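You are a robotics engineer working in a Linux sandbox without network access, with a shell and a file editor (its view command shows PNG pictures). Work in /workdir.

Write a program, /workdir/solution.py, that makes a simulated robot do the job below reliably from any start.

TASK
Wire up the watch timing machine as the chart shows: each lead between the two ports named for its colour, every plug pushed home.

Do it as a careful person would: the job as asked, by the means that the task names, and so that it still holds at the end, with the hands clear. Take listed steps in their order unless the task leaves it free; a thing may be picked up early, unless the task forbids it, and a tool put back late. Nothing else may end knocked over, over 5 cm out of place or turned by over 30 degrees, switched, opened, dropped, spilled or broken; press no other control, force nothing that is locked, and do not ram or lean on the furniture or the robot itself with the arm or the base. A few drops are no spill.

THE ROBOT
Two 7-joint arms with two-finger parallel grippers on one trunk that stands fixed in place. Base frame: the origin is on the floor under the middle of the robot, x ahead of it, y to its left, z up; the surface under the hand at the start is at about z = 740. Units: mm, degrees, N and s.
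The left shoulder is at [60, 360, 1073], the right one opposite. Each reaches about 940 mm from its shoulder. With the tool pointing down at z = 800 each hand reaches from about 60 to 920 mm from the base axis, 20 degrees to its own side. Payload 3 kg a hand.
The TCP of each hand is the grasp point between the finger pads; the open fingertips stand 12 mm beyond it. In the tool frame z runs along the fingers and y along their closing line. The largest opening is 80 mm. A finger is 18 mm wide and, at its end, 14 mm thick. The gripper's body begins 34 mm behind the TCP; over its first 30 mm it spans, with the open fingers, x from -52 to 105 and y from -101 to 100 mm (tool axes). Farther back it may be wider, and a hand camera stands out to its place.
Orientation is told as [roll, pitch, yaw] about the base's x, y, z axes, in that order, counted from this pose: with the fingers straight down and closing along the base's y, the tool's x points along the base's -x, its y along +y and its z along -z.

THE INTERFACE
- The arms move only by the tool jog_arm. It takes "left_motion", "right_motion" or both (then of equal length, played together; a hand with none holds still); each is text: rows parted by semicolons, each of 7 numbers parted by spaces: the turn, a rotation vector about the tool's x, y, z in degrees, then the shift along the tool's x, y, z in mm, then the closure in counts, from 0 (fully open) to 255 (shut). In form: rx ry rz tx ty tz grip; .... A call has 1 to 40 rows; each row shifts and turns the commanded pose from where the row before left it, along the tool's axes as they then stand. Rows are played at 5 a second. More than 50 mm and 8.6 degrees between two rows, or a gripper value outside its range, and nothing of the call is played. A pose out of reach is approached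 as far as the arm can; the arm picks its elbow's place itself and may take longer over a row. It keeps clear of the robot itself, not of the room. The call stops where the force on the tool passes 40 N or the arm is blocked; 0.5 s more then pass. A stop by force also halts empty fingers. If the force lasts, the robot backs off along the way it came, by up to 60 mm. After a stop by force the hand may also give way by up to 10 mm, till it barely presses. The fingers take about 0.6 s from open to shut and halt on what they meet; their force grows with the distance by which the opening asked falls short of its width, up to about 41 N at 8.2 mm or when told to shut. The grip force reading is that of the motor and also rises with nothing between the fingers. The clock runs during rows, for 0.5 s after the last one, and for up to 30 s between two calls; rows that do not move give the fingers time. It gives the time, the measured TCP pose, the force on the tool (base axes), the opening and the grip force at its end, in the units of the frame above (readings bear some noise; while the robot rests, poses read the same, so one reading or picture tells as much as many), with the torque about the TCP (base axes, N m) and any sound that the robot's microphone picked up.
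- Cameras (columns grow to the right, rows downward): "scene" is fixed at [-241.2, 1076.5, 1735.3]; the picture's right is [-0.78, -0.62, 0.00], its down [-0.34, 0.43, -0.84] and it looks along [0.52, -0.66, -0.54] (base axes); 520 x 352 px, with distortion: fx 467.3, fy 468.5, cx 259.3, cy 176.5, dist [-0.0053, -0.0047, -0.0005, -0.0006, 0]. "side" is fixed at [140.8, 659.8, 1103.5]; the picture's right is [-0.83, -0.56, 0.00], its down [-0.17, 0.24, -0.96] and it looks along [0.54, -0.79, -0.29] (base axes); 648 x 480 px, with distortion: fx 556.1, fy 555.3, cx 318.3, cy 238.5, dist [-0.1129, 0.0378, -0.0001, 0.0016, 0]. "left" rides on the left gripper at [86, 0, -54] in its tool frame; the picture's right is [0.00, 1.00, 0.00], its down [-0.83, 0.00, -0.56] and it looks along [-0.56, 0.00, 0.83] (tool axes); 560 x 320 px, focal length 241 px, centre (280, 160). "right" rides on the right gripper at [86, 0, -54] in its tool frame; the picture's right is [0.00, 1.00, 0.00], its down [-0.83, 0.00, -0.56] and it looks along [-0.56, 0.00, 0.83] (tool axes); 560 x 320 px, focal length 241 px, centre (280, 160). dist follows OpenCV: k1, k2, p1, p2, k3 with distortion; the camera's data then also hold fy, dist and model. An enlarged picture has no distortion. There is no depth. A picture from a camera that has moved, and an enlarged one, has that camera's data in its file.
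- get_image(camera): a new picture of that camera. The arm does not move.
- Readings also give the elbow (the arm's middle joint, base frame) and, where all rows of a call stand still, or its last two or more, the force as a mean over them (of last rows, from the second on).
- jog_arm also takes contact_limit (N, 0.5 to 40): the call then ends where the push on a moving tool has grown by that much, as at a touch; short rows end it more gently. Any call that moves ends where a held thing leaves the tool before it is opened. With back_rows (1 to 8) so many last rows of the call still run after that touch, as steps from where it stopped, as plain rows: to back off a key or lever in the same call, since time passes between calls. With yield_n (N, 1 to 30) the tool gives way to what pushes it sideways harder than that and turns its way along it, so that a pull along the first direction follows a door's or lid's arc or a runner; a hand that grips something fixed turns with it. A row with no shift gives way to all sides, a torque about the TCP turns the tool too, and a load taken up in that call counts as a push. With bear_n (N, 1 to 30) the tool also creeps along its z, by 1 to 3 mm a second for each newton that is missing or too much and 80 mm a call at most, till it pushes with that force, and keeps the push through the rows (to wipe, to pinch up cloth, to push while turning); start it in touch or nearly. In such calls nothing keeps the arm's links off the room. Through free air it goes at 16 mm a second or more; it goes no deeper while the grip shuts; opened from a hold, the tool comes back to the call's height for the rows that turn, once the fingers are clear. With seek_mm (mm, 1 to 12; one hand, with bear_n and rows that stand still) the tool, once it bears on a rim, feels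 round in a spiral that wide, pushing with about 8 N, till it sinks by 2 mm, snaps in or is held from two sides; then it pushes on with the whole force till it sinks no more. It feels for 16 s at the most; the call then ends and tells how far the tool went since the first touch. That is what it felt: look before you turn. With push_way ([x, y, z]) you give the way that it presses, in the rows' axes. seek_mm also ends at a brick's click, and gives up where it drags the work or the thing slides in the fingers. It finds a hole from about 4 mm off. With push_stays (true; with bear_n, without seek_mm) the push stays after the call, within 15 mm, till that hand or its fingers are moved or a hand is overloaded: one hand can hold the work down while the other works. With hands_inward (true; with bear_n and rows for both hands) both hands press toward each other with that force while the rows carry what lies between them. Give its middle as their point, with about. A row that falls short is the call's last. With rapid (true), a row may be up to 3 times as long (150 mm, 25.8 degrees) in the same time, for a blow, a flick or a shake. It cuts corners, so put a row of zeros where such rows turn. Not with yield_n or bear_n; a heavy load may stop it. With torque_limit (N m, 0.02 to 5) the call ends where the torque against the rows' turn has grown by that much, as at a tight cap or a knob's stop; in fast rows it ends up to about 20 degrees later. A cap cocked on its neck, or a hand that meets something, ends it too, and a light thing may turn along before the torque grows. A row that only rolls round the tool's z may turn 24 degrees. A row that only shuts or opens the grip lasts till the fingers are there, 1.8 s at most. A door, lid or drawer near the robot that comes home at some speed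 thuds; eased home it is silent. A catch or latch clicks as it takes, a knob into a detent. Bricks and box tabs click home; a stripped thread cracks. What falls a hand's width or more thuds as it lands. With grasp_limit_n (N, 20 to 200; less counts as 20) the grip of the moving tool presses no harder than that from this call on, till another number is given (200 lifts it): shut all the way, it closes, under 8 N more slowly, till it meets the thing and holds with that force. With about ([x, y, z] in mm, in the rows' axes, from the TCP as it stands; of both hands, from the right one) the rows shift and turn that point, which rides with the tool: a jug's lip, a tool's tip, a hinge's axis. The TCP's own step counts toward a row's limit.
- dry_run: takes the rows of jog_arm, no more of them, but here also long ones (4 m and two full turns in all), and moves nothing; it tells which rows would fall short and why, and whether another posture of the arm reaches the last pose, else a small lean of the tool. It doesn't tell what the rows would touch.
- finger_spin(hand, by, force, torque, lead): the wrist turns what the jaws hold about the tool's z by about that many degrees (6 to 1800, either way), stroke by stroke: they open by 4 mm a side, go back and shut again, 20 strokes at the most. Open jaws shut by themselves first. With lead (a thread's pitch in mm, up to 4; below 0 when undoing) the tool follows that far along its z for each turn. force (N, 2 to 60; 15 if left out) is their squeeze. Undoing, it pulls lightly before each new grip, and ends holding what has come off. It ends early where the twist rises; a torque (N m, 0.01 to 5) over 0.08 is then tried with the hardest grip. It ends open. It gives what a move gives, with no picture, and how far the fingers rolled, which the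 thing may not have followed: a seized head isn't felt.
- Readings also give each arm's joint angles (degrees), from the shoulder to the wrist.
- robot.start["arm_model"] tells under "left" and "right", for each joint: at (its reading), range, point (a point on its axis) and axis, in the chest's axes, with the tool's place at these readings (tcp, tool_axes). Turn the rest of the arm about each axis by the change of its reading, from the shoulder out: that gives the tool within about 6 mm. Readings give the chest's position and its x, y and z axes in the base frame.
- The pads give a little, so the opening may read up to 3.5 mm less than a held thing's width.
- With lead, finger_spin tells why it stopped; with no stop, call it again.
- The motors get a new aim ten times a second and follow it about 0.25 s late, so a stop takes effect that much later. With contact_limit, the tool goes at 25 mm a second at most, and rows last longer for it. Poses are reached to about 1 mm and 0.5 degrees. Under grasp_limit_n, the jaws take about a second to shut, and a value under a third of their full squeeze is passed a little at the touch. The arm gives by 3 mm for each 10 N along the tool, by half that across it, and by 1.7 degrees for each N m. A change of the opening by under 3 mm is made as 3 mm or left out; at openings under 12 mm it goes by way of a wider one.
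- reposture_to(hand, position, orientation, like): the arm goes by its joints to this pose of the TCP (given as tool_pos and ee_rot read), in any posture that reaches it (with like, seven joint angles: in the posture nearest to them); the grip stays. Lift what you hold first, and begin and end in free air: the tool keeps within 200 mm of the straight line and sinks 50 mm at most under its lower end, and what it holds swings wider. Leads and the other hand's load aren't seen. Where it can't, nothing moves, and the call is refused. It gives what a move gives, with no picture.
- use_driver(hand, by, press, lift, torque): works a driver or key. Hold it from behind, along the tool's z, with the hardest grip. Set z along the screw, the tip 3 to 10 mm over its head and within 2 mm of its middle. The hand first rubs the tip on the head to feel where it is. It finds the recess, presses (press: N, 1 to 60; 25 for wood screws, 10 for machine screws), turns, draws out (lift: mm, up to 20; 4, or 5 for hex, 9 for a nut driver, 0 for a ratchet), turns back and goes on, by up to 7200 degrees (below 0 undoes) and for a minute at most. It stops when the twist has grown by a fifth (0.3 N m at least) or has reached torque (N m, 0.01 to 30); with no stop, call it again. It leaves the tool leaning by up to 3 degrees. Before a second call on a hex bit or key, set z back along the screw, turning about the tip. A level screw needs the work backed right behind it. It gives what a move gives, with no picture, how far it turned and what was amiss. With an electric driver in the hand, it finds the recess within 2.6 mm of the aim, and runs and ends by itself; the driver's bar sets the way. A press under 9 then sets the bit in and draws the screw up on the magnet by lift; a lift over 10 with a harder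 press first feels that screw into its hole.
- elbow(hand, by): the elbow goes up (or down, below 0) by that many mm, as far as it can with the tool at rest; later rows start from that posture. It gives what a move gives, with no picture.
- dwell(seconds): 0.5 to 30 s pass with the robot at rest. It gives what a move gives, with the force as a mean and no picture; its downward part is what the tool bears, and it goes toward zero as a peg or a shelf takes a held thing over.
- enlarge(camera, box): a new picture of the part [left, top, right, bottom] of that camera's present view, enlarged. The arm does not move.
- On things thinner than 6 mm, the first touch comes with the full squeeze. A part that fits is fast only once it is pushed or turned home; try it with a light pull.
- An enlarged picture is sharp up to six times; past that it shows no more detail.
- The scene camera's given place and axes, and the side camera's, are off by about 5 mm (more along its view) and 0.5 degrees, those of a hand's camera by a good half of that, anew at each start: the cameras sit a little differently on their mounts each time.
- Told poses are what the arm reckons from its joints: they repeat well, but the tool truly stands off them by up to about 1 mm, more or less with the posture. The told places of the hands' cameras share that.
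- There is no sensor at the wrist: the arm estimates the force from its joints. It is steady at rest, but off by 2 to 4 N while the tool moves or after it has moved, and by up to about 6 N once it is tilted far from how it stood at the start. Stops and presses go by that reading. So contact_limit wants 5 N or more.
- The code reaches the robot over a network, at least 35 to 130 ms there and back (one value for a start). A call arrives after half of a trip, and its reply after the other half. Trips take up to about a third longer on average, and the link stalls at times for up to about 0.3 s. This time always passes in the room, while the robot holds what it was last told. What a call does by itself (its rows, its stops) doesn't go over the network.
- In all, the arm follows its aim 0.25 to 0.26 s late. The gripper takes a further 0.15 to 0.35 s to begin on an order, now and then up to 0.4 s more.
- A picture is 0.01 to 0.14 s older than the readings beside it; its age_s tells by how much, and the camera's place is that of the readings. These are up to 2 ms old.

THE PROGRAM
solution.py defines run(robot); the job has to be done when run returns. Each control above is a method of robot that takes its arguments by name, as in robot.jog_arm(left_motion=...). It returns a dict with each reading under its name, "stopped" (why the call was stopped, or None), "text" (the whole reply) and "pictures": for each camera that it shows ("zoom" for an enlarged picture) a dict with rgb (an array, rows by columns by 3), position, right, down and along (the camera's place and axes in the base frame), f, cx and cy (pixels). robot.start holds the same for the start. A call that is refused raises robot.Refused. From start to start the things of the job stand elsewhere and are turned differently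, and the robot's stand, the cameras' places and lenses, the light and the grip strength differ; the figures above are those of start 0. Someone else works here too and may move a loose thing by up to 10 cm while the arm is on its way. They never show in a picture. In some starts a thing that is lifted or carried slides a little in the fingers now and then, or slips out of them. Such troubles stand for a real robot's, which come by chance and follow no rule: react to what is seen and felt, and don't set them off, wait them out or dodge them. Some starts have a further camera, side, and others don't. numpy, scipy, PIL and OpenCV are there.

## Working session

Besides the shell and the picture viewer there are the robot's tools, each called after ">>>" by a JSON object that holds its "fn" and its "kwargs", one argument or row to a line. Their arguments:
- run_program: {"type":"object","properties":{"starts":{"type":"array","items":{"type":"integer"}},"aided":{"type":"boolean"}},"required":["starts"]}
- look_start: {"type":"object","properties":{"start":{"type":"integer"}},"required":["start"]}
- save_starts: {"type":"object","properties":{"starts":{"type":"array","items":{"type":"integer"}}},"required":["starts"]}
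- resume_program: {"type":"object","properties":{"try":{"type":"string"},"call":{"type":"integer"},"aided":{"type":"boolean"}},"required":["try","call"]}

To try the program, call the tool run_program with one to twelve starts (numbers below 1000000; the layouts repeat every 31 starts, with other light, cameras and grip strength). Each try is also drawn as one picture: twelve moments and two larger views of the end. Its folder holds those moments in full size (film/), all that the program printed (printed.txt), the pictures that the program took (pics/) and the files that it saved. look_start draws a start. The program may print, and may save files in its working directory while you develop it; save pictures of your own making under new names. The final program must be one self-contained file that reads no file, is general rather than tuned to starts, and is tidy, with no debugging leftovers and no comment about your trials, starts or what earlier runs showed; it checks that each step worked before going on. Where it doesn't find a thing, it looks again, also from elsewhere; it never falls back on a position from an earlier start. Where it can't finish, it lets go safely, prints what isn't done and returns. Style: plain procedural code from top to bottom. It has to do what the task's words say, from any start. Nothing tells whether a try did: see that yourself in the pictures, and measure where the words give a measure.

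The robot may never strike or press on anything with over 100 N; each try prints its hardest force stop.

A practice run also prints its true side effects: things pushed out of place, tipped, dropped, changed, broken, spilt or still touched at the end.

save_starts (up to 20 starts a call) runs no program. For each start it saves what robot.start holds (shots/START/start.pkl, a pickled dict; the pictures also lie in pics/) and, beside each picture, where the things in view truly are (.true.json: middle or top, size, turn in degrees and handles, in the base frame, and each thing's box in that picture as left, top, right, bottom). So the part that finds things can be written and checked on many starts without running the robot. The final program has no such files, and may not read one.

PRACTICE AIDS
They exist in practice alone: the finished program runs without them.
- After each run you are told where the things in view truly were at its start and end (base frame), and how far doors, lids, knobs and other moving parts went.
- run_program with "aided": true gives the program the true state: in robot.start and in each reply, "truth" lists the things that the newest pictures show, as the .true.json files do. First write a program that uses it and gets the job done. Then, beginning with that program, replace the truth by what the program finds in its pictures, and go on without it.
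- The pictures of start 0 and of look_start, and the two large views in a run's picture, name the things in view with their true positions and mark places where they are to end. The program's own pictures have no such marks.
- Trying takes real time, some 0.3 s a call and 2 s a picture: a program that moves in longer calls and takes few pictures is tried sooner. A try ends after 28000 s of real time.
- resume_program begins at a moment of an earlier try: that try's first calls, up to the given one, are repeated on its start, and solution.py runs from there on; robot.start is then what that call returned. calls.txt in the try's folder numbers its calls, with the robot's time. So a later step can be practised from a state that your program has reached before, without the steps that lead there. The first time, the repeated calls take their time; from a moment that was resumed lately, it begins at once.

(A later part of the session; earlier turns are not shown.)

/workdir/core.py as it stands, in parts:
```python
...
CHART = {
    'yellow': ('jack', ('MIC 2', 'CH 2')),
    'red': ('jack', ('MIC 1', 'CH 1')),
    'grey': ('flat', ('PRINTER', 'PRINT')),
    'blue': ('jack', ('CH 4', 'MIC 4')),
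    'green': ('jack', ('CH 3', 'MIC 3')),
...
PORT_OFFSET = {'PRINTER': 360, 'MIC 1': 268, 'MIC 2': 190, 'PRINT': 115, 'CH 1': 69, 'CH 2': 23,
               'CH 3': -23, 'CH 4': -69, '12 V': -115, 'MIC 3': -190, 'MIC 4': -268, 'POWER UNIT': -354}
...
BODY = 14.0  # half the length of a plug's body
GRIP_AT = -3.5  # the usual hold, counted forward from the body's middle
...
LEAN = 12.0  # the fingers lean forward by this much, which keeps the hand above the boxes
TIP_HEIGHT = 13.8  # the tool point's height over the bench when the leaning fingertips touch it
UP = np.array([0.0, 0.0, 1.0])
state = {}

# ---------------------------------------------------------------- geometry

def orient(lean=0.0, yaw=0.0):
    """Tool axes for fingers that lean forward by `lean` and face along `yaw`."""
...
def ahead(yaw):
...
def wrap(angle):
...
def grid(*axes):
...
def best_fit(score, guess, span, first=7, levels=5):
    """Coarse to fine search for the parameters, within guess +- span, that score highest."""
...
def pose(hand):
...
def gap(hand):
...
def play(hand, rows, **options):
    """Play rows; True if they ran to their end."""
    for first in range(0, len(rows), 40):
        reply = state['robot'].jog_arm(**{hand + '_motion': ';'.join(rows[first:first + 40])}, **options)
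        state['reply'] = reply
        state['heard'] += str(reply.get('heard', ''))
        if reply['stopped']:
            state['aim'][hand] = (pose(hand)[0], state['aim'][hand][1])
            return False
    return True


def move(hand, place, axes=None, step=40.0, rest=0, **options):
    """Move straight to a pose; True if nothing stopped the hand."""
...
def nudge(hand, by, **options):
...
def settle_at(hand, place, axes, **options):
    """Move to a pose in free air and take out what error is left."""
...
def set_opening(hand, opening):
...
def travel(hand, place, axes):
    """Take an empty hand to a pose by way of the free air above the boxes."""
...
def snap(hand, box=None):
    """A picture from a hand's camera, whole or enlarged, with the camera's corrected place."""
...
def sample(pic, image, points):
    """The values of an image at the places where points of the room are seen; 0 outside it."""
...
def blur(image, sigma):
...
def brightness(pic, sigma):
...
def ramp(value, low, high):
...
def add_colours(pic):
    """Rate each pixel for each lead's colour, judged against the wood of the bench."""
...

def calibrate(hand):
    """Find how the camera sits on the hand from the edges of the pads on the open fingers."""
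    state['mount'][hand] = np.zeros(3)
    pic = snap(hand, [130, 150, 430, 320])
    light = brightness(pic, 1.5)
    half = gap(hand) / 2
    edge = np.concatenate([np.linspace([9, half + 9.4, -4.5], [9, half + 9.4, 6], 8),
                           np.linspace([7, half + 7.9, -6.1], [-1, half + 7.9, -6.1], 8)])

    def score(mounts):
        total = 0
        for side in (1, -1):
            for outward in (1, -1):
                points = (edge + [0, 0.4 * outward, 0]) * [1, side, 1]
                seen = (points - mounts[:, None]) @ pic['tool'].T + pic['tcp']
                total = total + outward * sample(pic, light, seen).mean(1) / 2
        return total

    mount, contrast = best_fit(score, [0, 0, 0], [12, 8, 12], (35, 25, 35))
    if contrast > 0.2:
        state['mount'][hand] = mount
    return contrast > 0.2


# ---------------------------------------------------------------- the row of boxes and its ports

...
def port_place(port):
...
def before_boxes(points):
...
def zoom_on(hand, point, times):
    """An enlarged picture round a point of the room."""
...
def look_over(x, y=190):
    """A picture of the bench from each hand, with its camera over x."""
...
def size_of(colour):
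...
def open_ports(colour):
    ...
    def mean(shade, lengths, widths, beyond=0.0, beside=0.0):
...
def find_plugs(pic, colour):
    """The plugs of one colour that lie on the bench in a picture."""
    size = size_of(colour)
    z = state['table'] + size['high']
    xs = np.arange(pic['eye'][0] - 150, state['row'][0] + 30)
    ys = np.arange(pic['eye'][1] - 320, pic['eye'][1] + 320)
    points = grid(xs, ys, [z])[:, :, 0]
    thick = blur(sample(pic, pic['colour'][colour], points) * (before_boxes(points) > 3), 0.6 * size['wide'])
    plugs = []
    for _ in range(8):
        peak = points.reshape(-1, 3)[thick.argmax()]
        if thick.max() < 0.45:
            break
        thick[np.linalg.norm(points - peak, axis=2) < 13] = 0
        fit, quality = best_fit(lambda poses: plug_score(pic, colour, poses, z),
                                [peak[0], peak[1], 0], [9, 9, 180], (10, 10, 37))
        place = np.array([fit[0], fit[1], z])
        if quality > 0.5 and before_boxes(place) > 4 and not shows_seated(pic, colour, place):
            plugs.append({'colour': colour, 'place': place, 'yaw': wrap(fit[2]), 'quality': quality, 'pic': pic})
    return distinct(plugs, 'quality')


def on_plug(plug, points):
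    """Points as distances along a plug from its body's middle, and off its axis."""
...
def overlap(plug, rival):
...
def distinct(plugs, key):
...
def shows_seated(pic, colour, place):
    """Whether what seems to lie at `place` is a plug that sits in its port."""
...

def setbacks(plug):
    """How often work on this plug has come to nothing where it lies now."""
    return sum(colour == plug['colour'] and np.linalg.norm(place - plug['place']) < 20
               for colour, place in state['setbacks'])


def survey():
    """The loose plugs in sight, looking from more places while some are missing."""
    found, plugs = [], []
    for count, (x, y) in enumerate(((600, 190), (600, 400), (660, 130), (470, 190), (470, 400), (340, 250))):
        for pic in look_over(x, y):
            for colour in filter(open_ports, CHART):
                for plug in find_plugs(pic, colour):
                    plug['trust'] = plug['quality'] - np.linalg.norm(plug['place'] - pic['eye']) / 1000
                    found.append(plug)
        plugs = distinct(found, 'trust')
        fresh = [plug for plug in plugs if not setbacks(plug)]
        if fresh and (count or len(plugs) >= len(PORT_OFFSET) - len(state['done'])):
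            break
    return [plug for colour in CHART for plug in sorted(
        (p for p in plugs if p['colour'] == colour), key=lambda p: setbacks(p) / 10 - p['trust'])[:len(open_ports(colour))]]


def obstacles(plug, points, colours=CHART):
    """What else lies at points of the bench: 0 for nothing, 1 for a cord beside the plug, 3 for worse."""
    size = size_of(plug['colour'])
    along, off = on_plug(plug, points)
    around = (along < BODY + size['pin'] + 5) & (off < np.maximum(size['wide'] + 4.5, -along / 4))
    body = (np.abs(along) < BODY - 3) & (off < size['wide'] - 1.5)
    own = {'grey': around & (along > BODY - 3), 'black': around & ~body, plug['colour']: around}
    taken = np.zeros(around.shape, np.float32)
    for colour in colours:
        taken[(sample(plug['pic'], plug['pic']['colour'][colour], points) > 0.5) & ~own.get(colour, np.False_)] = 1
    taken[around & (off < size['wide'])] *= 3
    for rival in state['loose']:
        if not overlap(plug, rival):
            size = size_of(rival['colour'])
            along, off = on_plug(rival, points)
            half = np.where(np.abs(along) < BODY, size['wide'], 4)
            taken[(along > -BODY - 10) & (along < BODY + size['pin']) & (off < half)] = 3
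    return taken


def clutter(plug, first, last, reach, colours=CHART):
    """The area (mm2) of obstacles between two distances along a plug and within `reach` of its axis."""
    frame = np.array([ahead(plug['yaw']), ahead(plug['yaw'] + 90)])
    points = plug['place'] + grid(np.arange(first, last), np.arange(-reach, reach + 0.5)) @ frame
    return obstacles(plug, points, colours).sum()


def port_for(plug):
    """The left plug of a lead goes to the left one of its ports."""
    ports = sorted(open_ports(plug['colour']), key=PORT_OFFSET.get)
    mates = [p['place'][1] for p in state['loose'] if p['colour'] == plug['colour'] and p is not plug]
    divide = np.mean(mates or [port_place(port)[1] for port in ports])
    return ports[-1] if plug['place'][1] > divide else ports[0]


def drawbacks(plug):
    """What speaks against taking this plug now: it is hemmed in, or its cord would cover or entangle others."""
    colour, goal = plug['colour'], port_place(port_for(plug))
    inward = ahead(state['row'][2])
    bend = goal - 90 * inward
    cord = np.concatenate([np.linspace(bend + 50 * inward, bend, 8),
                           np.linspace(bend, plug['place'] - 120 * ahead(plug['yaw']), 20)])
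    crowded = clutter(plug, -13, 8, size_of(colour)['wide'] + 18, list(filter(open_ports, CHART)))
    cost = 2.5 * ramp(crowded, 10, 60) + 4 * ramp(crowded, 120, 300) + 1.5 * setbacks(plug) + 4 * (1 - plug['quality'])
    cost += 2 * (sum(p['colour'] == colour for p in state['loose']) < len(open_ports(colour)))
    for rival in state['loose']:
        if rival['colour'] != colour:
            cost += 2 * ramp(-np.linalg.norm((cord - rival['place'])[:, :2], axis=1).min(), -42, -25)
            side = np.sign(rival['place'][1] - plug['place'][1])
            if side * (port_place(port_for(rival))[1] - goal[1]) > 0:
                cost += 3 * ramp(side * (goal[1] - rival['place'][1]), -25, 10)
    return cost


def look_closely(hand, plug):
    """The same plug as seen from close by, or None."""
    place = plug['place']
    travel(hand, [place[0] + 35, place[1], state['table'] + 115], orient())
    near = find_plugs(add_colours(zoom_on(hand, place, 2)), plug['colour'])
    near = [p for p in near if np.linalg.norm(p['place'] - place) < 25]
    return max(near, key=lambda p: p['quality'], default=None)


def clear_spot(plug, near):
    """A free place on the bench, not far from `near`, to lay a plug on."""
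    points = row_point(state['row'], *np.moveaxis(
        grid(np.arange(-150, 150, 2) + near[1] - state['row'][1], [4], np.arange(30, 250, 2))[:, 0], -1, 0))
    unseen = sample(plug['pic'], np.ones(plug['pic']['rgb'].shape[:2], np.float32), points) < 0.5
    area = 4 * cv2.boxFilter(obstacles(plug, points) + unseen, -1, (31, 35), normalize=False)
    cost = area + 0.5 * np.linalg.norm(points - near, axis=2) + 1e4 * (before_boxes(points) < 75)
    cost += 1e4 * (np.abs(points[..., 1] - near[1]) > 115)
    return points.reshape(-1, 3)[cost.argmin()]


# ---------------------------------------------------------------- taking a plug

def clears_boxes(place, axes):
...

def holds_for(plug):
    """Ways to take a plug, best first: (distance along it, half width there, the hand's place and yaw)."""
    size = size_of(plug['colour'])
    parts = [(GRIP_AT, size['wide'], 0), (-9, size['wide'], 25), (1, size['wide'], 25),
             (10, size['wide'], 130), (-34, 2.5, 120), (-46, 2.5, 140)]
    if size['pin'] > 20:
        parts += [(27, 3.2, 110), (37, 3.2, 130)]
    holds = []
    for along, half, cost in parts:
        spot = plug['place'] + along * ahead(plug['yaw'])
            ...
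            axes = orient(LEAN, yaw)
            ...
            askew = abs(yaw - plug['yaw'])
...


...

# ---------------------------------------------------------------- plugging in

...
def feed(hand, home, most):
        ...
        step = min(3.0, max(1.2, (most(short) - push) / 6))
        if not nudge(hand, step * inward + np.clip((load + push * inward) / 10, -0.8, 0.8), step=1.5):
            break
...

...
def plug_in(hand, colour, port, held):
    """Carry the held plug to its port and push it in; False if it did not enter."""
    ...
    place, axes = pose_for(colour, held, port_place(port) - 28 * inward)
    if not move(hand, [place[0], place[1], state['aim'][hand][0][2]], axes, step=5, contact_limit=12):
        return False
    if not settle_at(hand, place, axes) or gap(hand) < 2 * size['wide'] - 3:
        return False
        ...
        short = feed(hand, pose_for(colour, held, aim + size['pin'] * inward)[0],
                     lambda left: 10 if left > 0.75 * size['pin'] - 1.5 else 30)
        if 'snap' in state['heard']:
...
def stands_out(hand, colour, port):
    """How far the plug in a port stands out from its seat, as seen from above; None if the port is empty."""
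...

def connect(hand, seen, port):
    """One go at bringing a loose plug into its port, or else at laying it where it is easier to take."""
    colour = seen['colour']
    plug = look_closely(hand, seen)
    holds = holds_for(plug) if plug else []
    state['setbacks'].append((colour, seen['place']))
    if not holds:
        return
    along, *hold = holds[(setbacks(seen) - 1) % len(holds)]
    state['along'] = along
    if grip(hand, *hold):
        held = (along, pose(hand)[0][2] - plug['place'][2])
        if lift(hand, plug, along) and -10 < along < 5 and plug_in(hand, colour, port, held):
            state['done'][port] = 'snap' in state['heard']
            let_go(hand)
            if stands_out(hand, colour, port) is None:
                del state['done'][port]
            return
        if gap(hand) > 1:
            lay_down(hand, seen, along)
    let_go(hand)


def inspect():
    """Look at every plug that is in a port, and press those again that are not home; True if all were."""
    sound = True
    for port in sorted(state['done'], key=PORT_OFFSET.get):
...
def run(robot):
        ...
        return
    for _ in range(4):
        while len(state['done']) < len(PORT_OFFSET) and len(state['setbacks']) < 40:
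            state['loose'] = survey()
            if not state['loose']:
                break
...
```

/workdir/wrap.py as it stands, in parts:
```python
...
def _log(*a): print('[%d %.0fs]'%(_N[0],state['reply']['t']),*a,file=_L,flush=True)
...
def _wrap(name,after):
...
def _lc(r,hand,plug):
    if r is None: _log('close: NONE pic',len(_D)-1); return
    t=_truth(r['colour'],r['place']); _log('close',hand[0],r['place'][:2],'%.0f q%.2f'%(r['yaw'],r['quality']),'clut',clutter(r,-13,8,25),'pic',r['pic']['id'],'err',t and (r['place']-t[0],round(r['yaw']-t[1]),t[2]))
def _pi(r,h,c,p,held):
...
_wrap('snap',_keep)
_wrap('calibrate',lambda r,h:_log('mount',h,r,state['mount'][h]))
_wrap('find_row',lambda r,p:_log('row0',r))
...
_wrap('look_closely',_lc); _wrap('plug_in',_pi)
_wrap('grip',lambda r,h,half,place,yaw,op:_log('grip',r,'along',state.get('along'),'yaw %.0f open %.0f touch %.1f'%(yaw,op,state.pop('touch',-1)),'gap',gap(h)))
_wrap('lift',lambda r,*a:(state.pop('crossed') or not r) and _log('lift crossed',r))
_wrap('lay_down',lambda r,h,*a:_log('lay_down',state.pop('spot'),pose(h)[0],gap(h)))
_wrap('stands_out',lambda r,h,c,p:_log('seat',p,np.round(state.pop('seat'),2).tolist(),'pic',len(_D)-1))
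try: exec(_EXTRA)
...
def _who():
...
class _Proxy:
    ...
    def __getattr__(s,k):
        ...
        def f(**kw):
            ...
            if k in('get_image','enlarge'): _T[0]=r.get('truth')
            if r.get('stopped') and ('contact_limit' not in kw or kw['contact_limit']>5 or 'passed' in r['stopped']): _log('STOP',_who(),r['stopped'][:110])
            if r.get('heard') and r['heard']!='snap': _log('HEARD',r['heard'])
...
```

View /workdir/tmp/m.png

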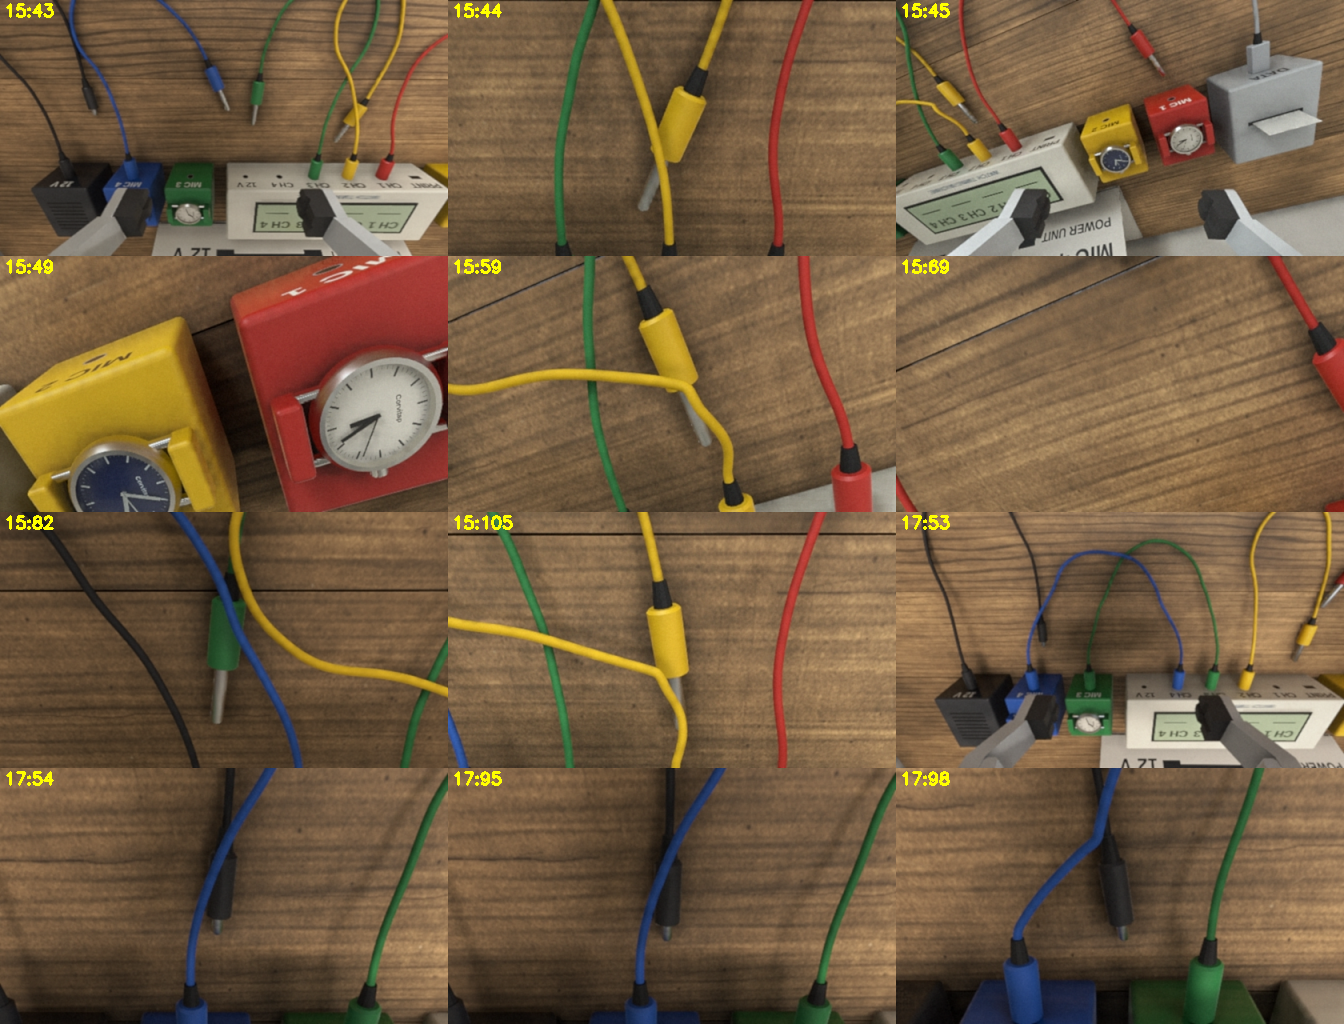

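```bash
cd /workdir && grep -h -o "stopped in row 4.*" runs/009_start3/printed.txt | head -2; cat > edit.py <<'EOF'
class Src:
    def __init__(s,f): s.f=f; s.t=open(f).read()
    def between(s,a,b,new):
        i=s.t.index(a); j=s.t.index(b,i) if b else len(s.t); s.t=s.t[:i]+new+s.t[j:]
    def sub(s,a,b):
        assert s.t.count(a)==1,(s.t.count(a),a); s.t=s.t.replace(a,b)
    def save(s): open(s.f,'w').write(s.t)
EOF
python3 - <<'EOF'
from edit import Src
s=Src('core.py')
s.sub("state['aim'][hand] = (pose(hand)[0], state['aim'][hand][1])","state['aim'][hand] = pose(hand)")
s.between("def calibrate(","# ------------",'''def calibrate(hand):
    """Find how the camera sits on the hand from the edges of the pads on the open fingers."""
    state['mount'][hand] = np.zeros(3)
    half = gap(hand) / 2
    edge = np.concatenate([np.linspace([9, half + 9.4, -4.5], [9, half + 9.4, 6], 8),
                           np.linspace([7, half + 7.9, -6.1], [-1, half + 7.9, -6.1], 8)])
    pics = {side: snap(hand, [175 + 125 * side, 200, 385 + 125 * side, 320]) for side in (1, -1)}
    lights = {side: brightness(pic, 2) for side, pic in pics.items()}

    def score(mounts):
        contrasts = []
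        for side, pic in pics.items():
            points = (edge + [[[0, 0.4, 0]], [[0, -0.4, 0]]]) * [1, side, 1]
            light = sample(pic, lights[side], (points - mounts[:, None, None]) @ pic['tool'].T + pic['tcp'])
            contrasts.append(((light[:, 0] - light[:, 1]) * (light.min(1) > 2.4)).mean(1))
        return (np.mean(contrasts, 0) + np.min(contrasts, 0)) / 2

    mount, contrast = best_fit(score, [0, 0, 0], [13, 13, 13], (39, 39, 39))
    state['contrast'] = contrast
    if contrast > 0.2:
        state['mount'][hand] = mount
    return contrast > 0.2


''')
s.sub("""        if quality > 0.5 and before_boxes(place) > 4 and not shows_seated(pic, colour, place):
            plugs.append({'colour': colour, 'place': place, 'yaw': wrap(fit[2]), 'quality': quality, 'pic': pic})
    return distinct(plugs, 'quality')
""","""        if quality > 0.42 and before_boxes(place) > 4 and not shows_seated(pic, colour, place):
            plugs.append({'colour': colour, 'place': place, 'yaw': wrap(fit[2]), 'quality': quality})
    return [add_cord(plug, pic) for plug in distinct(plugs, 'quality')]


def add_cord(plug, pic):
    \"\"\"Follow a plug's cord back through a picture: a point (x, y, z, yaw, how well it shows) for each 6 mm.\"\"\"
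    point, yaw = plug['place'] - (BODY + 8) * ahead(plug['yaw']), plug['yaw']
    turns, cord = np.arange(-20.0, 21.0, 2.0), []
    for _ in range(17):
        point[2] = max(point[2] - 1, state['table'] + 2)
        rays = point - ahead(yaw + turns)[:, None] * np.arange(3, 16)[:, None]
        shows = sample(pic, blur(pic['colour'][plug['colour']], 1), rays).mean(1)
        best = (shows - np.abs(turns) / 200).argmax()
        yaw += turns[best]
        point = point - 6 * ahead(yaw)
        cord.append([*point, yaw, shows[best]])
    plug.update(pic=pic, cord=np.array(cord))
    return plug
""")
s.sub("""    turns, cord = np.arange(-20.0, 21.0, 2.0), []
""","""    turns, cord = np.arange(-20.0, 21.0, 2.0), []
    shade = blur(pic['colour'][plug['colour']], 1)
""")
s.sub("sample(pic, blur(pic['colour'][plug['colour']], 1), rays)","sample(pic, shade, rays)")
s.between("def setbacks(","def obstacles(",'''def setbacks(plug):
    """The holds by which work on this plug has come to nothing where it lies now."""
    return [along for colour, place, along in state['setbacks']
            if colour == plug['colour'] and np.linalg.norm(place - plug['place']) < 20]


def survey():
    """The loose plugs in sight, looking from more places while some are missing."""
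    found, plugs = [], []
    for count, (x, y) in enumerate(((600, 190), (600, 400), (660, 130), (470, 190), (470, 400), (340, 250))):
        for pic in look_over(x, y):
            for colour in filter(open_ports, CHART):
                for plug in find_plugs(pic, colour):
                    distance = np.linalg.norm(plug['place'] - pic['eye'])
                    plug['trust'] = plug['quality'] - distance / 1000 - len(setbacks(plug)) / 20
                    found.append(plug)
        plugs = [plug for colour in CHART for plug in
                 distinct([p for p in found if p['colour'] == colour], 'trust')[:len(open_ports(colour))]]
        sure = sum(plug['quality'] > 0.6 and len(setbacks(plug)) < 3 for plug in plugs)
        if sure == len(PORT_OFFSET) - len(state['done']) or sure and count:
            break
    return plugs


''')
s.between("def obstacles(","def port_for(",'''def obstacles(plug, points, colours=CHART):
    """What else lies at points of the bench: 0 for nothing, 1 for a cord, 3 for another loose plug."""
    size = size_of(plug['colour'])
    along, off = on_plug(plug, points)
    around = (along > -BODY - 14) & (along < BODY + size['pin'] + 5) & (off < size['wide'] + 4.5)
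    body = (np.abs(along) < BODY - 3) & (off < size['wide'] - 1.5)
    cord = np.linalg.norm(points[..., None, :2] - plug['cord'][:, :2], axis=-1).min(-1) < 6.5
    own = {'grey': around & (along > BODY - 3), 'black': around & ~body, plug['colour']: around | cord}
    taken = np.zeros(around.shape, np.float32)
    for colour in colours:
        taken[(sample(plug['pic'], plug['pic']['colour'][colour], points) > 0.5) & ~own.get(colour, np.False_)] = 1
    for rival in state['loose']:
        if not overlap(plug, rival):
            size = size_of(rival['colour'])
            along, off = on_plug(rival, points)
            half = np.where(np.abs(along) < BODY, size['wide'], 4)
            taken[(along > -BODY - 10) & (along < BODY + size['pin']) & (off < half)] = 3
    return taken


def clutter(plug, spot, yaw, long, wide, colours=CHART):
    """The area (mm2) of obstacles in a rectangle round `spot` with these half sizes."""
    offsets = grid(np.arange(-long, long + 0.5), np.arange(-wide, wide + 0.5))
    return obstacles(plug, spot + offsets @ [ahead(yaw), ahead(yaw + 90)], colours).sum()


def crowding(plug, spot, yaw, opening, colours=CHART):
    """The clutter under the fingers, and, counting threefold, between them."""
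    return (clutter(plug, spot, yaw, 10, opening / 2 + 15, colours)
            + 2 * clutter(plug, spot, yaw, 10, opening / 2 + 1, colours))


''')
s.between("def drawbacks(","# ---------------------------------------------------------------- taking",'''def drawbacks(plug):
    """What speaks against taking this plug now: it is hemmed in, or its cord would cover or entangle others."""
    colour, goal = plug['colour'], port_place(port_for(plug))
    inward = ahead(state['row'][2])
    first = np.linspace(goal - 30 * inward, goal - 95 * inward, 12)
    cord = np.concatenate([first, np.linspace(first[-1], plug['cord'][-1, :3], 20)])
    crowded = crowding(plug, plug['place'] + GRIP_AT * ahead(plug['yaw']), plug['yaw'],
                       2 * size_of(colour)['wide'] + 8, list(filter(open_ports, CHART)))
    cost = 1.5 * ramp(crowded, 10, 60) + 5 * ramp(crowded, 120, 300) + 1.5 * len(setbacks(plug))
    cost += 4 * (1 - plug['quality']) + 2 * (sum(p['colour'] == colour for p in state['loose']) < len(open_ports(colour)))
    for rival in state['loose']:
        if rival is not plug:
            apart = np.linalg.norm((cord - rival['place'])[:, :2], axis=1)
            cost += 1.5 * ramp(-apart.min(), -42, -20) + 4 * ramp(-apart[:len(first)].min(), -30, -16)
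            side = np.sign(rival['place'][1] - plug['place'][1])
            if side * (port_place(port_for(rival))[1] - goal[1]) > 0:
                cost += 3 * ramp(side * (goal[1] - rival['place'][1]), -25, 10)
    return cost


def look_closely(hand, plug):
    """The same plug as seen from close by, or None."""
    place = plug['place']
    travel(hand, [place[0] + 35, place[1], state['table'] + 115], orient())
    near = find_plugs(add_colours(zoom_on(hand, place, 2)), plug['colour'])
    near = [p for p in near if np.linalg.norm(p['place'] - place) < 25]
    return add_cord(max(near, key=lambda p: p['quality']), add_colours(snap(hand))) if near else None


def clear_spot(plug, near):
    """A free place on the bench, not far from `near`, to lay a plug on."""
    points = grid(np.arange(near[0] - 150, state['row'][0] - 30, 2), np.arange(-150, 150, 2) + near[1], [near[2]])[:, :, 0]
    unseen = sample(plug['pic'], np.ones(plug['pic']['rgb'].shape[:2], np.float32), points) < 0.5
    area = 4 * cv2.boxFilter(obstacles(plug, points) + unseen, -1, (31, 35), normalize=False)
    distance = np.linalg.norm(points - near, axis=2)
    cost = area + distance + 1e4 * ((before_boxes(points) < 75) | (distance > 110) | (points[..., 0] < 480))
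    return points.reshape(-1, 3)[cost.argmin()]


''')
s.between("def holds_for(","# ---------------------------------------------------------------- plugging",'''def choose_hold(plug):
    """The best way to take a plug: by its body if that lies free, or else by its pin or its cord."""
    size = size_of(plug['colour'])
    parts = [(GRIP_AT, size['wide'], 0), (-9, size['wide'], 25), (1, size['wide'], 25), (10, size['wide'], 150)]
    if size['pin'] > 20:
        parts += [(27, 3.2, 130), (37, 3.2, 150)]
    parts = [(along, plug['place'] + along * ahead(plug['yaw']), plug['yaw'], half, cost) for along, half, cost in parts]
    for count, (*spot, yaw, shows) in enumerate(plug['cord'][1:-2:2]):
        parts.append((-34 - 12 * count, np.array(spot), yaw, 2.0, 140 + 10 * count + 300 * ramp(-shows, -0.6, -0.2)))
    holds = []
    for along, spot, heading, half, cost in parts:
        for yaw in np.linspace(np.clip(heading, -100, 100), state['row'][2], 40):
            axes = orient(LEAN, yaw)
            place = spot - axes[:, 2] * (state['table'] + TIP_HEIGHT - spot[2]) / -axes[2, 2]
            askew = abs(yaw - heading)
            if askew < 50 and clears_boxes(place, axes):
                opening = 2 * half / np.cos(np.radians(askew)) + 18 * np.tan(np.radians(askew)) + 8
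                cost += crowding(plug, spot, yaw, opening) * (1 if half > 3 else 4) + 8 * max(0, askew - 20)
                cost += sum(200 if tried == along else 60 for tried in setbacks(plug) if tried and abs(tried - along) < 14)
                holds.append({'cost': cost, 'along': along, 'half': half, 'place': place, 'yaw': yaw, 'opening': opening})
                break
    return min(holds, key=lambda hold: hold['cost'], default=None)


def grip(hand, hold):
    """Lower the fingers round a part of a lead and shut them; True if they hold just that part."""
    axes, place = orient(LEAN, hold['yaw']), hold['place']
    state['opening'][hand] = hold['opening']
    move(hand, place - 55 * axes[:, 2], axes)
    settle_at(hand, place - 22 * axes[:, 2], axes)
    if move(hand, place - 6 * axes[:, 2], step=4, contact_limit=6):
        move(hand, place - 3.5 * UP, step=2, contact_limit=5)
    touch = max(0.0, pose(hand)[0][2] - place[2])
    state['touch'] = touch
    if touch > (4.5 if hold['half'] > 3 else 1.5):
        return False
    for rise in (max(0.9, touch + 0.4), 4.2):
        if gap(hand) < hold['opening'] - 3:
            set_opening(hand, hold['opening'])
        move(hand, place + rise * UP, rest=1)
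        set_opening(hand, 0)
        excess = gap(hand) - (2 * hold['half'] - 1.3)
        if excess < 1.5 or rise > 3 or hold['half'] < 3:
            break
    return abs(excess) < 1.8


def lift(hand, plug, hold):
    """Raise a gripped plug, first drawing it out from under a cord that lies across it; False if it is caught."""
    size = size_of(plug['colour'])
    front = min(70, BODY + size['pin'] + 5 - hold['along'])
    spot = plug['place'] + (BODY + size['pin'] + 8 - front / 2) * ahead(plug['yaw'])
    crossed = clutter(plug, spot, plug['yaw'], front / 2, size['wide'] + 6) > 20
    state['crossed'] = crossed
    if crossed or hold['half'] < 3:
        nudge(hand, 4 * UP)
        if not nudge(hand, -front * ahead(hold['yaw']), step=5, contact_limit=10):
            return False
    here = state['aim'][hand][0]
    return move(hand, [here[0], here[1], state['table'] + TIP_HEIGHT + 48], step=5, contact_limit=10)


def let_go(hand):
    set_opening(hand, min(80, gap(hand) + 9))
    nudge(hand, 60 * UP, step=20)
    state['opening'][hand] = 80


def put_down(hand):
    here = state['aim'][hand][0]
    move(hand, [here[0], here[1], state['table'] + TIP_HEIGHT], step=4, contact_limit=6)


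def lay_aside(hand, plug, hold):
    """Lay the held plug on a free place of the bench, near where it lay, pointing at the boxes."""
    inward = ahead(state['row'][2])
    spot = clear_spot(plug, plug['place'] - (40 if hold['half'] < 3 else 0) * inward) + hold['along'] * inward
    state['spot'] = spot
    for place in (state['aim'][hand][0], spot):
        move(hand, [place[0], place[1], state['table'] + TIP_HEIGHT + 48], orient(LEAN, state['row'][2]),
             step=5, contact_limit=10)


''')
s.sub("np.clip((load + push * inward) / 10, -0.8, 0.8)","np.clip((load + push * inward) / 8, -0.9, 0.9)")
s.sub("lambda left: 10 if left > 0.75 * size['pin'] - 1.5 else 30)","lambda left: 13 if left > 0.8 * size['pin'] else 30)")
s.sub("axes, step=5, contact_limit=12):\n        return False\n    if not settle_at","axes, step=5, contact_limit=10):\n        return False\n    if not settle_at")
s.between("def connect(","def inspect(",'''def connect(hand, seen, port):
    """One go at bringing a loose plug into its port, or else at laying it where it is easier to take."""
    colour = seen['colour']
    plug = look_closely(hand, seen)
    hold = plug and choose_hold(plug)
    if not hold:
        state['setbacks'].append((colour, seen['place'], None))
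        return
    along = hold['along']
    if grip(hand, hold):
        held = (along, pose(hand)[0][2] - plug['place'][2])
        firm = -10 < along < 5 and held[1] < (13 if CHART[colour][0] == 'flat' else 11.2)
        if lift(hand, plug, hold):
            if firm and plug_in(hand, colour, port, held):
                state['done'][port] = 'snap' in state['heard']
                let_go(hand)
                if stands_out(hand, colour, port) is None:
                    del state['done'][port]
                return
            lay_aside(hand, plug, hold)
        put_down(hand)
    let_go(hand)
    state['setbacks'].append((colour, plug['place'], along))


''')
s.sub("""        while len(state['done']) < len(PORT_OFFSET) and len(state['setbacks']) < 40:
            state['loose'] = survey()
""","""        while len(state['done']) < len(PORT_OFFSET) and goes < 50:
            goes += 1
            state['loose'] = survey()
""")
s.sub("    for _ in range(4):\n        while","    goes = 0\n    for _ in range(4):\n        while")
s.save()
w=Src('wrap.py')
w.sub("'clut',clutter(r,-13,8,25),","'clut',crowding(r,r['place'],r['yaw'],22),")
w.between("_wrap('grip'","_wrap('stands_out'",'''_wrap('grip',lambda r,h,o:_log('grip',r,'along',o['along'],'cost %.0f yaw %.0f open %.0f touch %.1f'%(o['cost'],o['yaw'],o['opening'],state.pop('touch',-1)),'gap',gap(h)))
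_wrap('lift',lambda r,*a:(state.pop('crossed') or not r) and _log('lift crossed',r))
_wrap('lay_aside',lambda r,h,*a:_log('lay',state.pop('spot')[:2],gap(h)))
''')
w.sub("_log('mount',h,r,state['mount'][h])","_log('mount',h,r,state['mount'][h],round(state['contrast'],2))")
w.sub("_log('STOP',_who(),r['stopped'][:110])","_log('STOP',_who()[0],r['stopped'].split(':',1)[-1][:_SL])")
w.sub("_N=[0]\n","_N=[0]; _SL=45\n")
w.sub("""r['stopped'] or kw['contact_limit']>5""" if 0 else "kw['contact_limit']>5","kw['contact_limit']>6")
w.save()
EOF
cat > summ.py <<'EOF'
import sys,re,glob
for d in sorted(glob.glob('runs/%s_start*'%sys.argv[1]),key=lambda d:int(d.split('start')[1])):
    if len(sys.argv)>2 and d.split('start')[1] not in sys.argv[2:]: continue
    L=[re.sub(r' +',' ',l.replace('array','').replace('np.float64','').replace('(([','([').replace('[ ','[').rstrip()) for l in open(d+'/log.txt')]
    B=[[]]
    for l in L:
        if '===' in l: B.append([])
        B[-1].append(l)
    T='\n'.join(L); mx=[int(v) for v in re.findall(r'max(-?\d+)',T)]
    E=[[abs(float(x)) for x in m.split(',')][:2] for m in re.findall(r'err \(\[([^\]]*)\]',T)] or [[0,0]]
    import numpy as np
    print('##',d[5:],'goes',len(B)-1,'maxF',max(mx or [0]),'err',np.median(E,0).round(1),'cal',re.findall(r'mount.*\] ([\d.]+)',T),'regrips',T.count('press_home'),L[-1])
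    for l in B[0]:
        if 'False' in l or 'STOP' in l: print('   ',l[:150])
    n=0
    for b in B[1:]:
        t='\n'.join(b)
        ih=re.search(r'inhand \(\[([^\]]*)\]\), ([-\d.]+), (\d+)',t); odd=False
        if ih:
            v=[float(x) for x in ih.group(1).split(',')]; odd=abs(v[0]+1)>3.5 or abs(v[2])>2.2 or abs(int(ih.group(3))-90)>2 or abs(float(ih.group(2)))>2
        bad=odd or 'True SNAP' not in t or 'STOP' in t or 'HEARD' in t or t.count('(n')>2 or 'Traceback' in t
        o=[]
        for l in b:
            c=re.match(r'\[(\d+)',l); l=re.sub(r'^\[\d+ \d+s\] ','',l)
            s=re.search(r'seat [A-Z0-9 ]+ (\[[^\]]*\])',l)
            if s:
                s=eval(s.group(1))
                if s[0]>1.8 or s[0]<-3.8 or s[1]<.6 or s[2]>.25: o.append(l)
            elif bad and 'END' not in l:
                if '===' in l: l='@'+c.group(1)+re.sub(r'=== choose| of \d+ / \d+|\.\d(?=[ \]])','',l)
                l=re.sub(r'^close (.) \[.*?\]',r'\1',l); l=re.sub(r' err .*','',l); l=re.sub(r'hole \(.*?\), ([\d.]+)\)','',l); l=re.sub(r' y-?\d+ z-?\d+\)',')',l); l=re.sub(r'\(n\d+ ','(',l)
                o.append(l.replace('along ','').replace('plug_in','in').replace('pic ','#'))
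        if o:
            n+=1
            if n<=9: print('  ',' | '.join(o)[:330])
    if n>9: print('   ...',n-9,'more')
EOF
cat core.py wrap.py > solution.py && python3 -c "import solution" && rm log.txt
```

```text
stopped in row 4 (right hand): the force on the tool changed by as much as was asked; the commanded pose now l {'stops so far': '1, the hardest at 46 N'}
```

>>> {"fn": "run_program", "kwargs": {
  "starts": [1,6,7,15,17],
  "aided": true
}}

```text
start 1: the program ran to its end; ended at 839 s after 692 calls; force stops 0; side effects: none; picture: runs/017_start1/film.png
truly, at the start (base frame, mm): grey lead middle [490.0, 197.0, 742.0]; grey plug middle [601.0, 267.0, 745.0], turned -81.0 degrees; grey plug middle [617.0, 164.0, 745.0], turned -81.0 degrees; red lead middle [589.0, 131.0, 743.0]; red plug middle [696.0, 180.0, 747.0], turned -74.0 degrees; red plug middle [718.0, 103.0, 747.0], turned -74.0 degrees; yellow lead middle [564.0, 6.0, 742.0]; yellow plug middle [682.0, 55.0, 747.0], turned -86.0 degrees; yellow plug middle [688.0, -25.0, 747.0], turned -86.0 degrees; green lead middle [593.0, -98.0, 742.0]; green plug middle [720.0, -83.0, 747.0], turned -101.0 degrees; green plug middle [704.0, -162.0, 747.0], turned -101.0 degrees; blue lead middle [463.0, -120.0, 743.0]; blue plug middle [588.0, -93.0, 747.0], turned -96.0 degrees; blue plug middle [579.0, -173.0, 747.0], turned -96.0 degrees; black lead middle [538.0, -350.0, 742.0]
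truly, at the end (base frame, mm): grey lead middle [649.0, 195.0, 756.0]; grey plug middle [755.0, 315.0, 774.0], turned -90.0 degrees; grey plug middle [755.0, 70.0, 774.0], turned -90.0 degrees; red lead middle [658.0, 135.0, 756.0]; red plug middle [766.0, 223.0, 774.0], turned -90.0 degrees; red plug middle [766.0, 24.0, 774.0], turned -90.0 degrees; yellow lead middle [651.0, 59.0, 755.0]; yellow plug middle [766.0, 145.0, 774.0], turned -90.0 degrees; yellow plug middle [766.0, -22.0, 774.0], turned -90.0 degrees; green lead middle [651.0, -149.0, 755.0]; green plug middle [766.0, -68.0, 774.0], turned -90.0 degrees; green plug middle [766.0, -235.0, 774.0], turned -90.0 degrees; blue lead middle [654.0, -212.0, 758.0]; blue plug middle [766.0, -114.0, 774.0], turned -90.0 degrees; blue plug middle [766.0, -313.0, 774.0], turned -90.0 degrees; black lead middle [648.0, -280.0, 756.0]

start 6: the program ran to its end; ended at 895 s after 695 calls; force stops 1, the hardest at 40 N; side effects: none; picture: runs/017_start6/film.png
truly, at the start (base frame, mm): grey lead middle [603.0, 251.0, 742.0]; grey plug middle [688.0, 351.0, 745.0], turned -64.0 degrees; grey plug middle [734.0, 258.0, 745.0], turned -64.0 degrees; red lead middle [512.0, 48.0, 743.0]; red plug middle [643.0, 93.0, 747.0], turned -84.0 degrees; red plug middle [622.0, 5.0, 747.0], turned -88.0 degrees; yellow lead middle [549.0, -3.0, 743.0]; yellow plug middle [673.0, 53.0, 747.0], turned -80.0 degrees; yellow plug middle [666.0, -31.0, 747.0], turned -81.0 degrees; green lead middle [589.0, -91.0, 742.0]; green plug middle [717.0, -72.0, 747.0], turned -95.0 degrees; green plug middle [701.0, -151.0, 747.0], turned -102.0 degrees; blue lead middle [485.0, -146.0, 743.0];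 blue plug middle [605.0, -99.0, 747.0], turned -86.0 degrees; blue plug middle [608.0, -180.0, 747.0], turned -87.0 degrees; black lead middle [595.0, -381.0, 742.0]
truly, at the end (base frame, mm): grey lead middle [649.0, 193.0, 756.0]; grey plug middle [756.0, 315.0, 774.0], turned -90.0 degrees; grey plug middle [755.0, 70.0, 774.0], turned -90.0 degrees; red lead middle [655.0, 122.0, 756.0]; red plug middle [766.0, 223.0, 774.0], turned -90.0 degrees; red plug middle [766.0, 24.0, 774.0], turned -90.0 degrees; yellow lead middle [651.0, 61.0, 755.0]; yellow plug middle [766.0, 145.0, 774.0], turned -90.0 degrees; yellow plug middle [766.0, -22.0, 774.0], turned -90.0 degrees; green lead middle [651.0, -152.0, 755.0]; green plug middle [766.0, -68.0, 774.0], turned -90.0 degrees; green plug middle [766.0, -235.0, 774.0], turned -90.0 degrees; blue lead middle [654.0, -212.0, 757.0]; blue plug middle [766.0, -114.0, 774.0], turned -90.0 degrees; blue plug middle [766.0, -313.0, 774.0], turned -90.0 degrees; black lead middle [650.0, -272.0, 753.0]

start 7: the program ran to its end; ended at 854 s after 665 calls; force stops 0; side effects: none; picture: runs/017_start7/film.png
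truly, at the start (base frame, mm): grey lead middle [501.0, 165.0, 742.0]; grey plug middle [614.0, 231.0, 745.0], turned -82.0 degrees; grey plug middle [628.0, 130.0, 745.0], turned -86.0 degrees; red lead middle [576.0, 140.0, 743.0]; red plug middle [702.0, 174.0, 747.0], turned -93.0 degrees; red plug middle [693.0, 93.0, 747.0], turned -94.0 degrees; yellow lead middle [590.0, 20.0, 742.0]; yellow plug middle [711.0, 60.0, 747.0], turned -90.0 degrees; yellow plug middle [711.0, -20.0, 747.0], turned -90.0 degrees; green lead middle [579.0, -95.0, 742.0]; green plug middle [701.0, -59.0, 747.0], turned -92.0 degrees; green plug middle [699.0, -138.0, 747.0], turned -92.0 degrees; blue lead middle [492.0, -110.0, 744.0]; blue plug middle [620.0, -102.0, 747.0], turned -103.0 degrees; blue plug middle [599.0, -178.0, 747.0], turned -104.0 degrees; black lead middle [545.0, -324.0, 742.0]
truly, at the end (base frame, mm): grey lead middle [649.0, 192.0, 758.0]; grey plug middle [755.0, 315.0, 774.0], turned -90.0 degrees; grey plug middle [755.0, 70.0, 774.0], turned -90.0 degrees; red lead middle [656.0, 131.0, 757.0]; red plug middle [766.0, 223.0, 774.0], turned -90.0 degrees; red plug middle [766.0, 24.0, 774.0], turned -90.0 degrees; yellow lead middle [651.0, 61.0, 756.0]; yellow plug middle [766.0, 145.0, 774.0], turned -90.0 degrees; yellow plug middle [766.0, -22.0, 774.0], turned -90.0 degrees; green lead middle [651.0, -149.0, 756.0]; green plug middle [766.0, -68.0, 774.0], turned -90.0 degrees; green plug middle [766.0, -235.0, 774.0], turned -90.0 degrees; blue lead middle [655.0, -214.0, 757.0]; blue plug middle [766.0, -114.0, 774.0], turned -90.0 degrees; blue plug middle [766.0, -313.0, 774.0], turned -90.0 degrees; black lead middle [648.0, -280.0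, 755.0]

start 15: the program ran to its end; ended at 819 s after 646 calls; force stops 0; side effects: none; picture: runs/017_start15/film.png
truly, at the start (base frame, mm): grey lead middle [512.0, 212.0, 742.0]; grey plug middle [637.0, 251.0, 745.0], turned -96.0 degrees; grey plug middle [626.0, 147.0, 745.0], turned -96.0 degrees; red lead middle [593.0, 188.0, 743.0]; red plug middle [717.0, 212.0, 747.0], turned -100.0 degrees; red plug middle [704.0, 133.0, 747.0], turned -100.0 degrees; yellow lead middle [573.0, -62.0, 743.0]; yellow plug middle [695.0, -25.0, 747.0], turned -91.0 degrees; yellow plug middle [693.0, -105.0, 747.0], turned -92.0 degrees; green lead middle [556.0, -86.0, 742.0]; green plug middle [682.0, -67.0, 747.0], turned -99.0 degrees; green plug middle [669.0, -145.0, 747.0], turned -99.0 degrees; blue lead middle [549.0, -274.0, 742.0]; blue plug middle [653.0, -200.0, 747.0], turned -73.0 degrees; blue plug middle [676.0, -277.0, 747.0], turned -73.0 degrees; black lead middle [555.0, -430.0, 742.0]
truly, at the end (base frame, mm): grey lead middle [649.0, 193.0, 756.0]; grey plug middle [755.0, 315.0, 774.0], turned -90.0 degrees; grey plug middle [755.0, 70.0, 774.0], turned -90.0 degrees; red lead middle [657.0, 117.0, 756.0]; red plug middle [766.0, 223.0, 774.0], turned -90.0 degrees; red plug middle [766.0, 24.0, 774.0], turned -90.0 degrees; yellow lead middle [651.0, 64.0, 755.0]; yellow plug middle [766.0, 145.0, 774.0], turned -90.0 degrees; yellow plug middle [766.0, -22.0, 774.0], turned -90.0 degrees; green lead middle [651.0, -149.0, 756.0]; green plug middle [766.0, -68.0, 774.0], turned -90.0 degrees; green plug middle [766.0, -235.0, 774.0], turned -90.0 degrees; blue lead middle [655.0, -216.0, 757.0]; blue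 plug middle [766.0, -114.0, 774.0], turned -90.0 degrees; blue plug middle [766.0, -313.0, 774.0], turned -90.0 degrees; black lead middle [648.0, -281.0, 755.0]

start 17: the program ran to its end; ended at 829 s after 694 calls; force stops 0; side effects: none; picture: runs/017_start17/film.png
truly, at the start (base frame, mm): grey lead middle [590.0, 375.0, 742.0]; grey plug middle [719.0, 349.0, 745.0], turned -125.0 degrees; grey plug middle [660.0, 263.0, 745.0], turned -125.0 degrees; red lead middle [499.0, 87.0, 742.0]; red plug middle [602.0, 162.0, 747.0], turned -72.0 degrees; red plug middle [626.0, 86.0, 747.0], turned -72.0 degrees; yellow lead middle [590.0, 20.0, 742.0]; yellow plug middle [711.0, 60.0, 747.0], turned -90.0 degrees; yellow plug middle [711.0, -20.0, 747.0], turned -90.0 degrees; green lead middle [582.0, -102.0, 742.0]; green plug middle [700.0, -53.0, 747.0], turned -86.0 degrees; green plug middle [706.0, -133.0, 747.0], turned -86.0 degrees; blue lead middle [500.0, -191.0, 743.0]; blue plug middle [614.0, -133.0, 747.0], turned -81.0 degrees; blue plug middle [626.0, -213.0, 747.0], turned -82.0 degrees; black lead middle [574.0, -348.0, 742.0]
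truly, at the end (base frame, mm): grey lead middle [649.0, 193.0, 756.0]; grey plug middle [755.0, 315.0, 774.0], turned -90.0 degrees; grey plug middle [755.0, 70.0, 774.0], turned -90.0 degrees; red lead middle [656.0, 124.0, 755.0]; red plug middle [766.0, 223.0, 774.0], turned -90.0 degrees; red plug middle [766.0, 24.0, 774.0], turned -90.0 degrees; yellow lead middle [651.0, 59.0, 755.0]; yellow plug middle [766.0, 145.0, 774.0], turned -90.0 degrees; yellow plug middle [766.0, -22.0, 774.0], turned -90.0 degrees; green lead middle [651.0, -151.0, 755.0]; green plug middle [766.0, -68.0, 774.0], turned -90.0 degrees; green plug middle [766.0, -235.0, 774.0], turned -90.0 degrees; blue lead middle [655.0, -213.0, 756.0]; blue plug middle [766.0, -114.0, 774.0], turned -90.0 degrees; blue plug middle [766.0, -313.0, 774.0], turned -89.0 degrees; black lead middle [712.0, -303.0, 768.0]
```

```bash
cd /workdir && python3 summ.py 017
```

```text
## 017_start1 goes 12 maxF 27 err [1.2 0.4] cal ['0.8', '0.8'] regrips 0 [692 839s] END done 12 real 1102
## 017_start6 goes 16 maxF 27 err [1.2 0.8] cal ['0.85', '0.78'] regrips 0 [695 895s] END done 12 real 1359
   @370 grey PRINT [736 259] 31 q0.79 #56 | l 26 q1.00 clut 0.0 #59 | grip False -3.5 cost 0 yaw 6 open 32 touch 11.8 gap 31.9
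   @428 grey PRINT [735 259] 24 q0.79 #66 | l 26 q1.00 clut 0.0 #69 | STOP settle_at:133 the force on the tool passed its limit at 40 | grip False -9 cost 85 yaw 9 open 31 touch 33.0 gap 31.0
   @443 grey PRINT [736 259] 31 q0.78 #70 | l 27 q1.00 clut 0.0 #73 | grip True -34 cost 140 yaw 24 open 12 touch 0.6 gap 1.9 | lay [659.6 258.9] 1.9
   @590 blue MIC 4 [609 -195] 124 q0.75 #93 | r -51 q0.77 clut 217.0 #95 | grip True 37 cost 176 yaw -51 open 14 touch 3.4 gap 4.7 | lay [675.3 -151. ] 4.7
## 017_start7 goes 14 maxF 30 err [1.  0.8] cal ['0.81', '0.8'] regrips 0 [665 854s] END done 12 real 1183
   @546 grey PRINT [616 137. ] -52 q0.84 #80 | l -51 q0.91 clut 77.0 #83 | grip True -3.5 cost 105 yaw -51 open 25 touch 3.4 gap 15.8 | STOP lift:665 the force on the tool changed by as much as | lift crossed False
   @571 grey PRINT [607 152] -53 q0.74 #84 | l -53 q0.89 clut 89.0 #87 | grip True -34 cost 140 yaw -51 open 12 touch 0.2 gap 2.3 | lift crossed True | lay [560.3 223.7] 2.0
## 017_start15 goes 13 maxF 29 err [1.5 0.9] cal ['0.79', '0.76'] regrips 0 [646 819s] END done 12 real 1098
   @412 green MIC 3 [663 -148] -8 q0.71 #63 | r -6 q0.80 clut 340.0 #65 | grip True 37 cost 150 yaw -6 open 14 touch 0.0 gap 5.0 | lay [713.9 -184.9] 5.0
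   @525 grey PRINT [627 150] -2 q0.91 #78 | l -4 q0.96 clut 67.0 #81 | grip True -3.5 cost 98 yaw -4 open 25 touch 2.0 gap 15.8 | in True SNAP rise 11.0  (s-2.4 max12) inhand ([-2.5, -0.5, -0.2]), 0.0, 93) gap 15.8 #82
## 017_start17 goes 12 maxF 33 err [1.  0.4] cal ['0.82', '0.72'] regrips 2 [694 829s] END done 12 real 1210
   @430 blue MIC 4 [616 -213] 8 q0.94 #69 | r 9 q0.86 clut 31.0 #71 | grip True -3.5 cost 49 yaw 9 open 22 touch 2.4 gap 12.2 | press_home blue | in True nosnap rise 9.2  (s2.4 max30) (s6.2 max32) (s4.6 max32) (s5.8 max33) inhand ([2.3, 0.1, -1.2]), -1.0, 89) gap 12.2 #72
```

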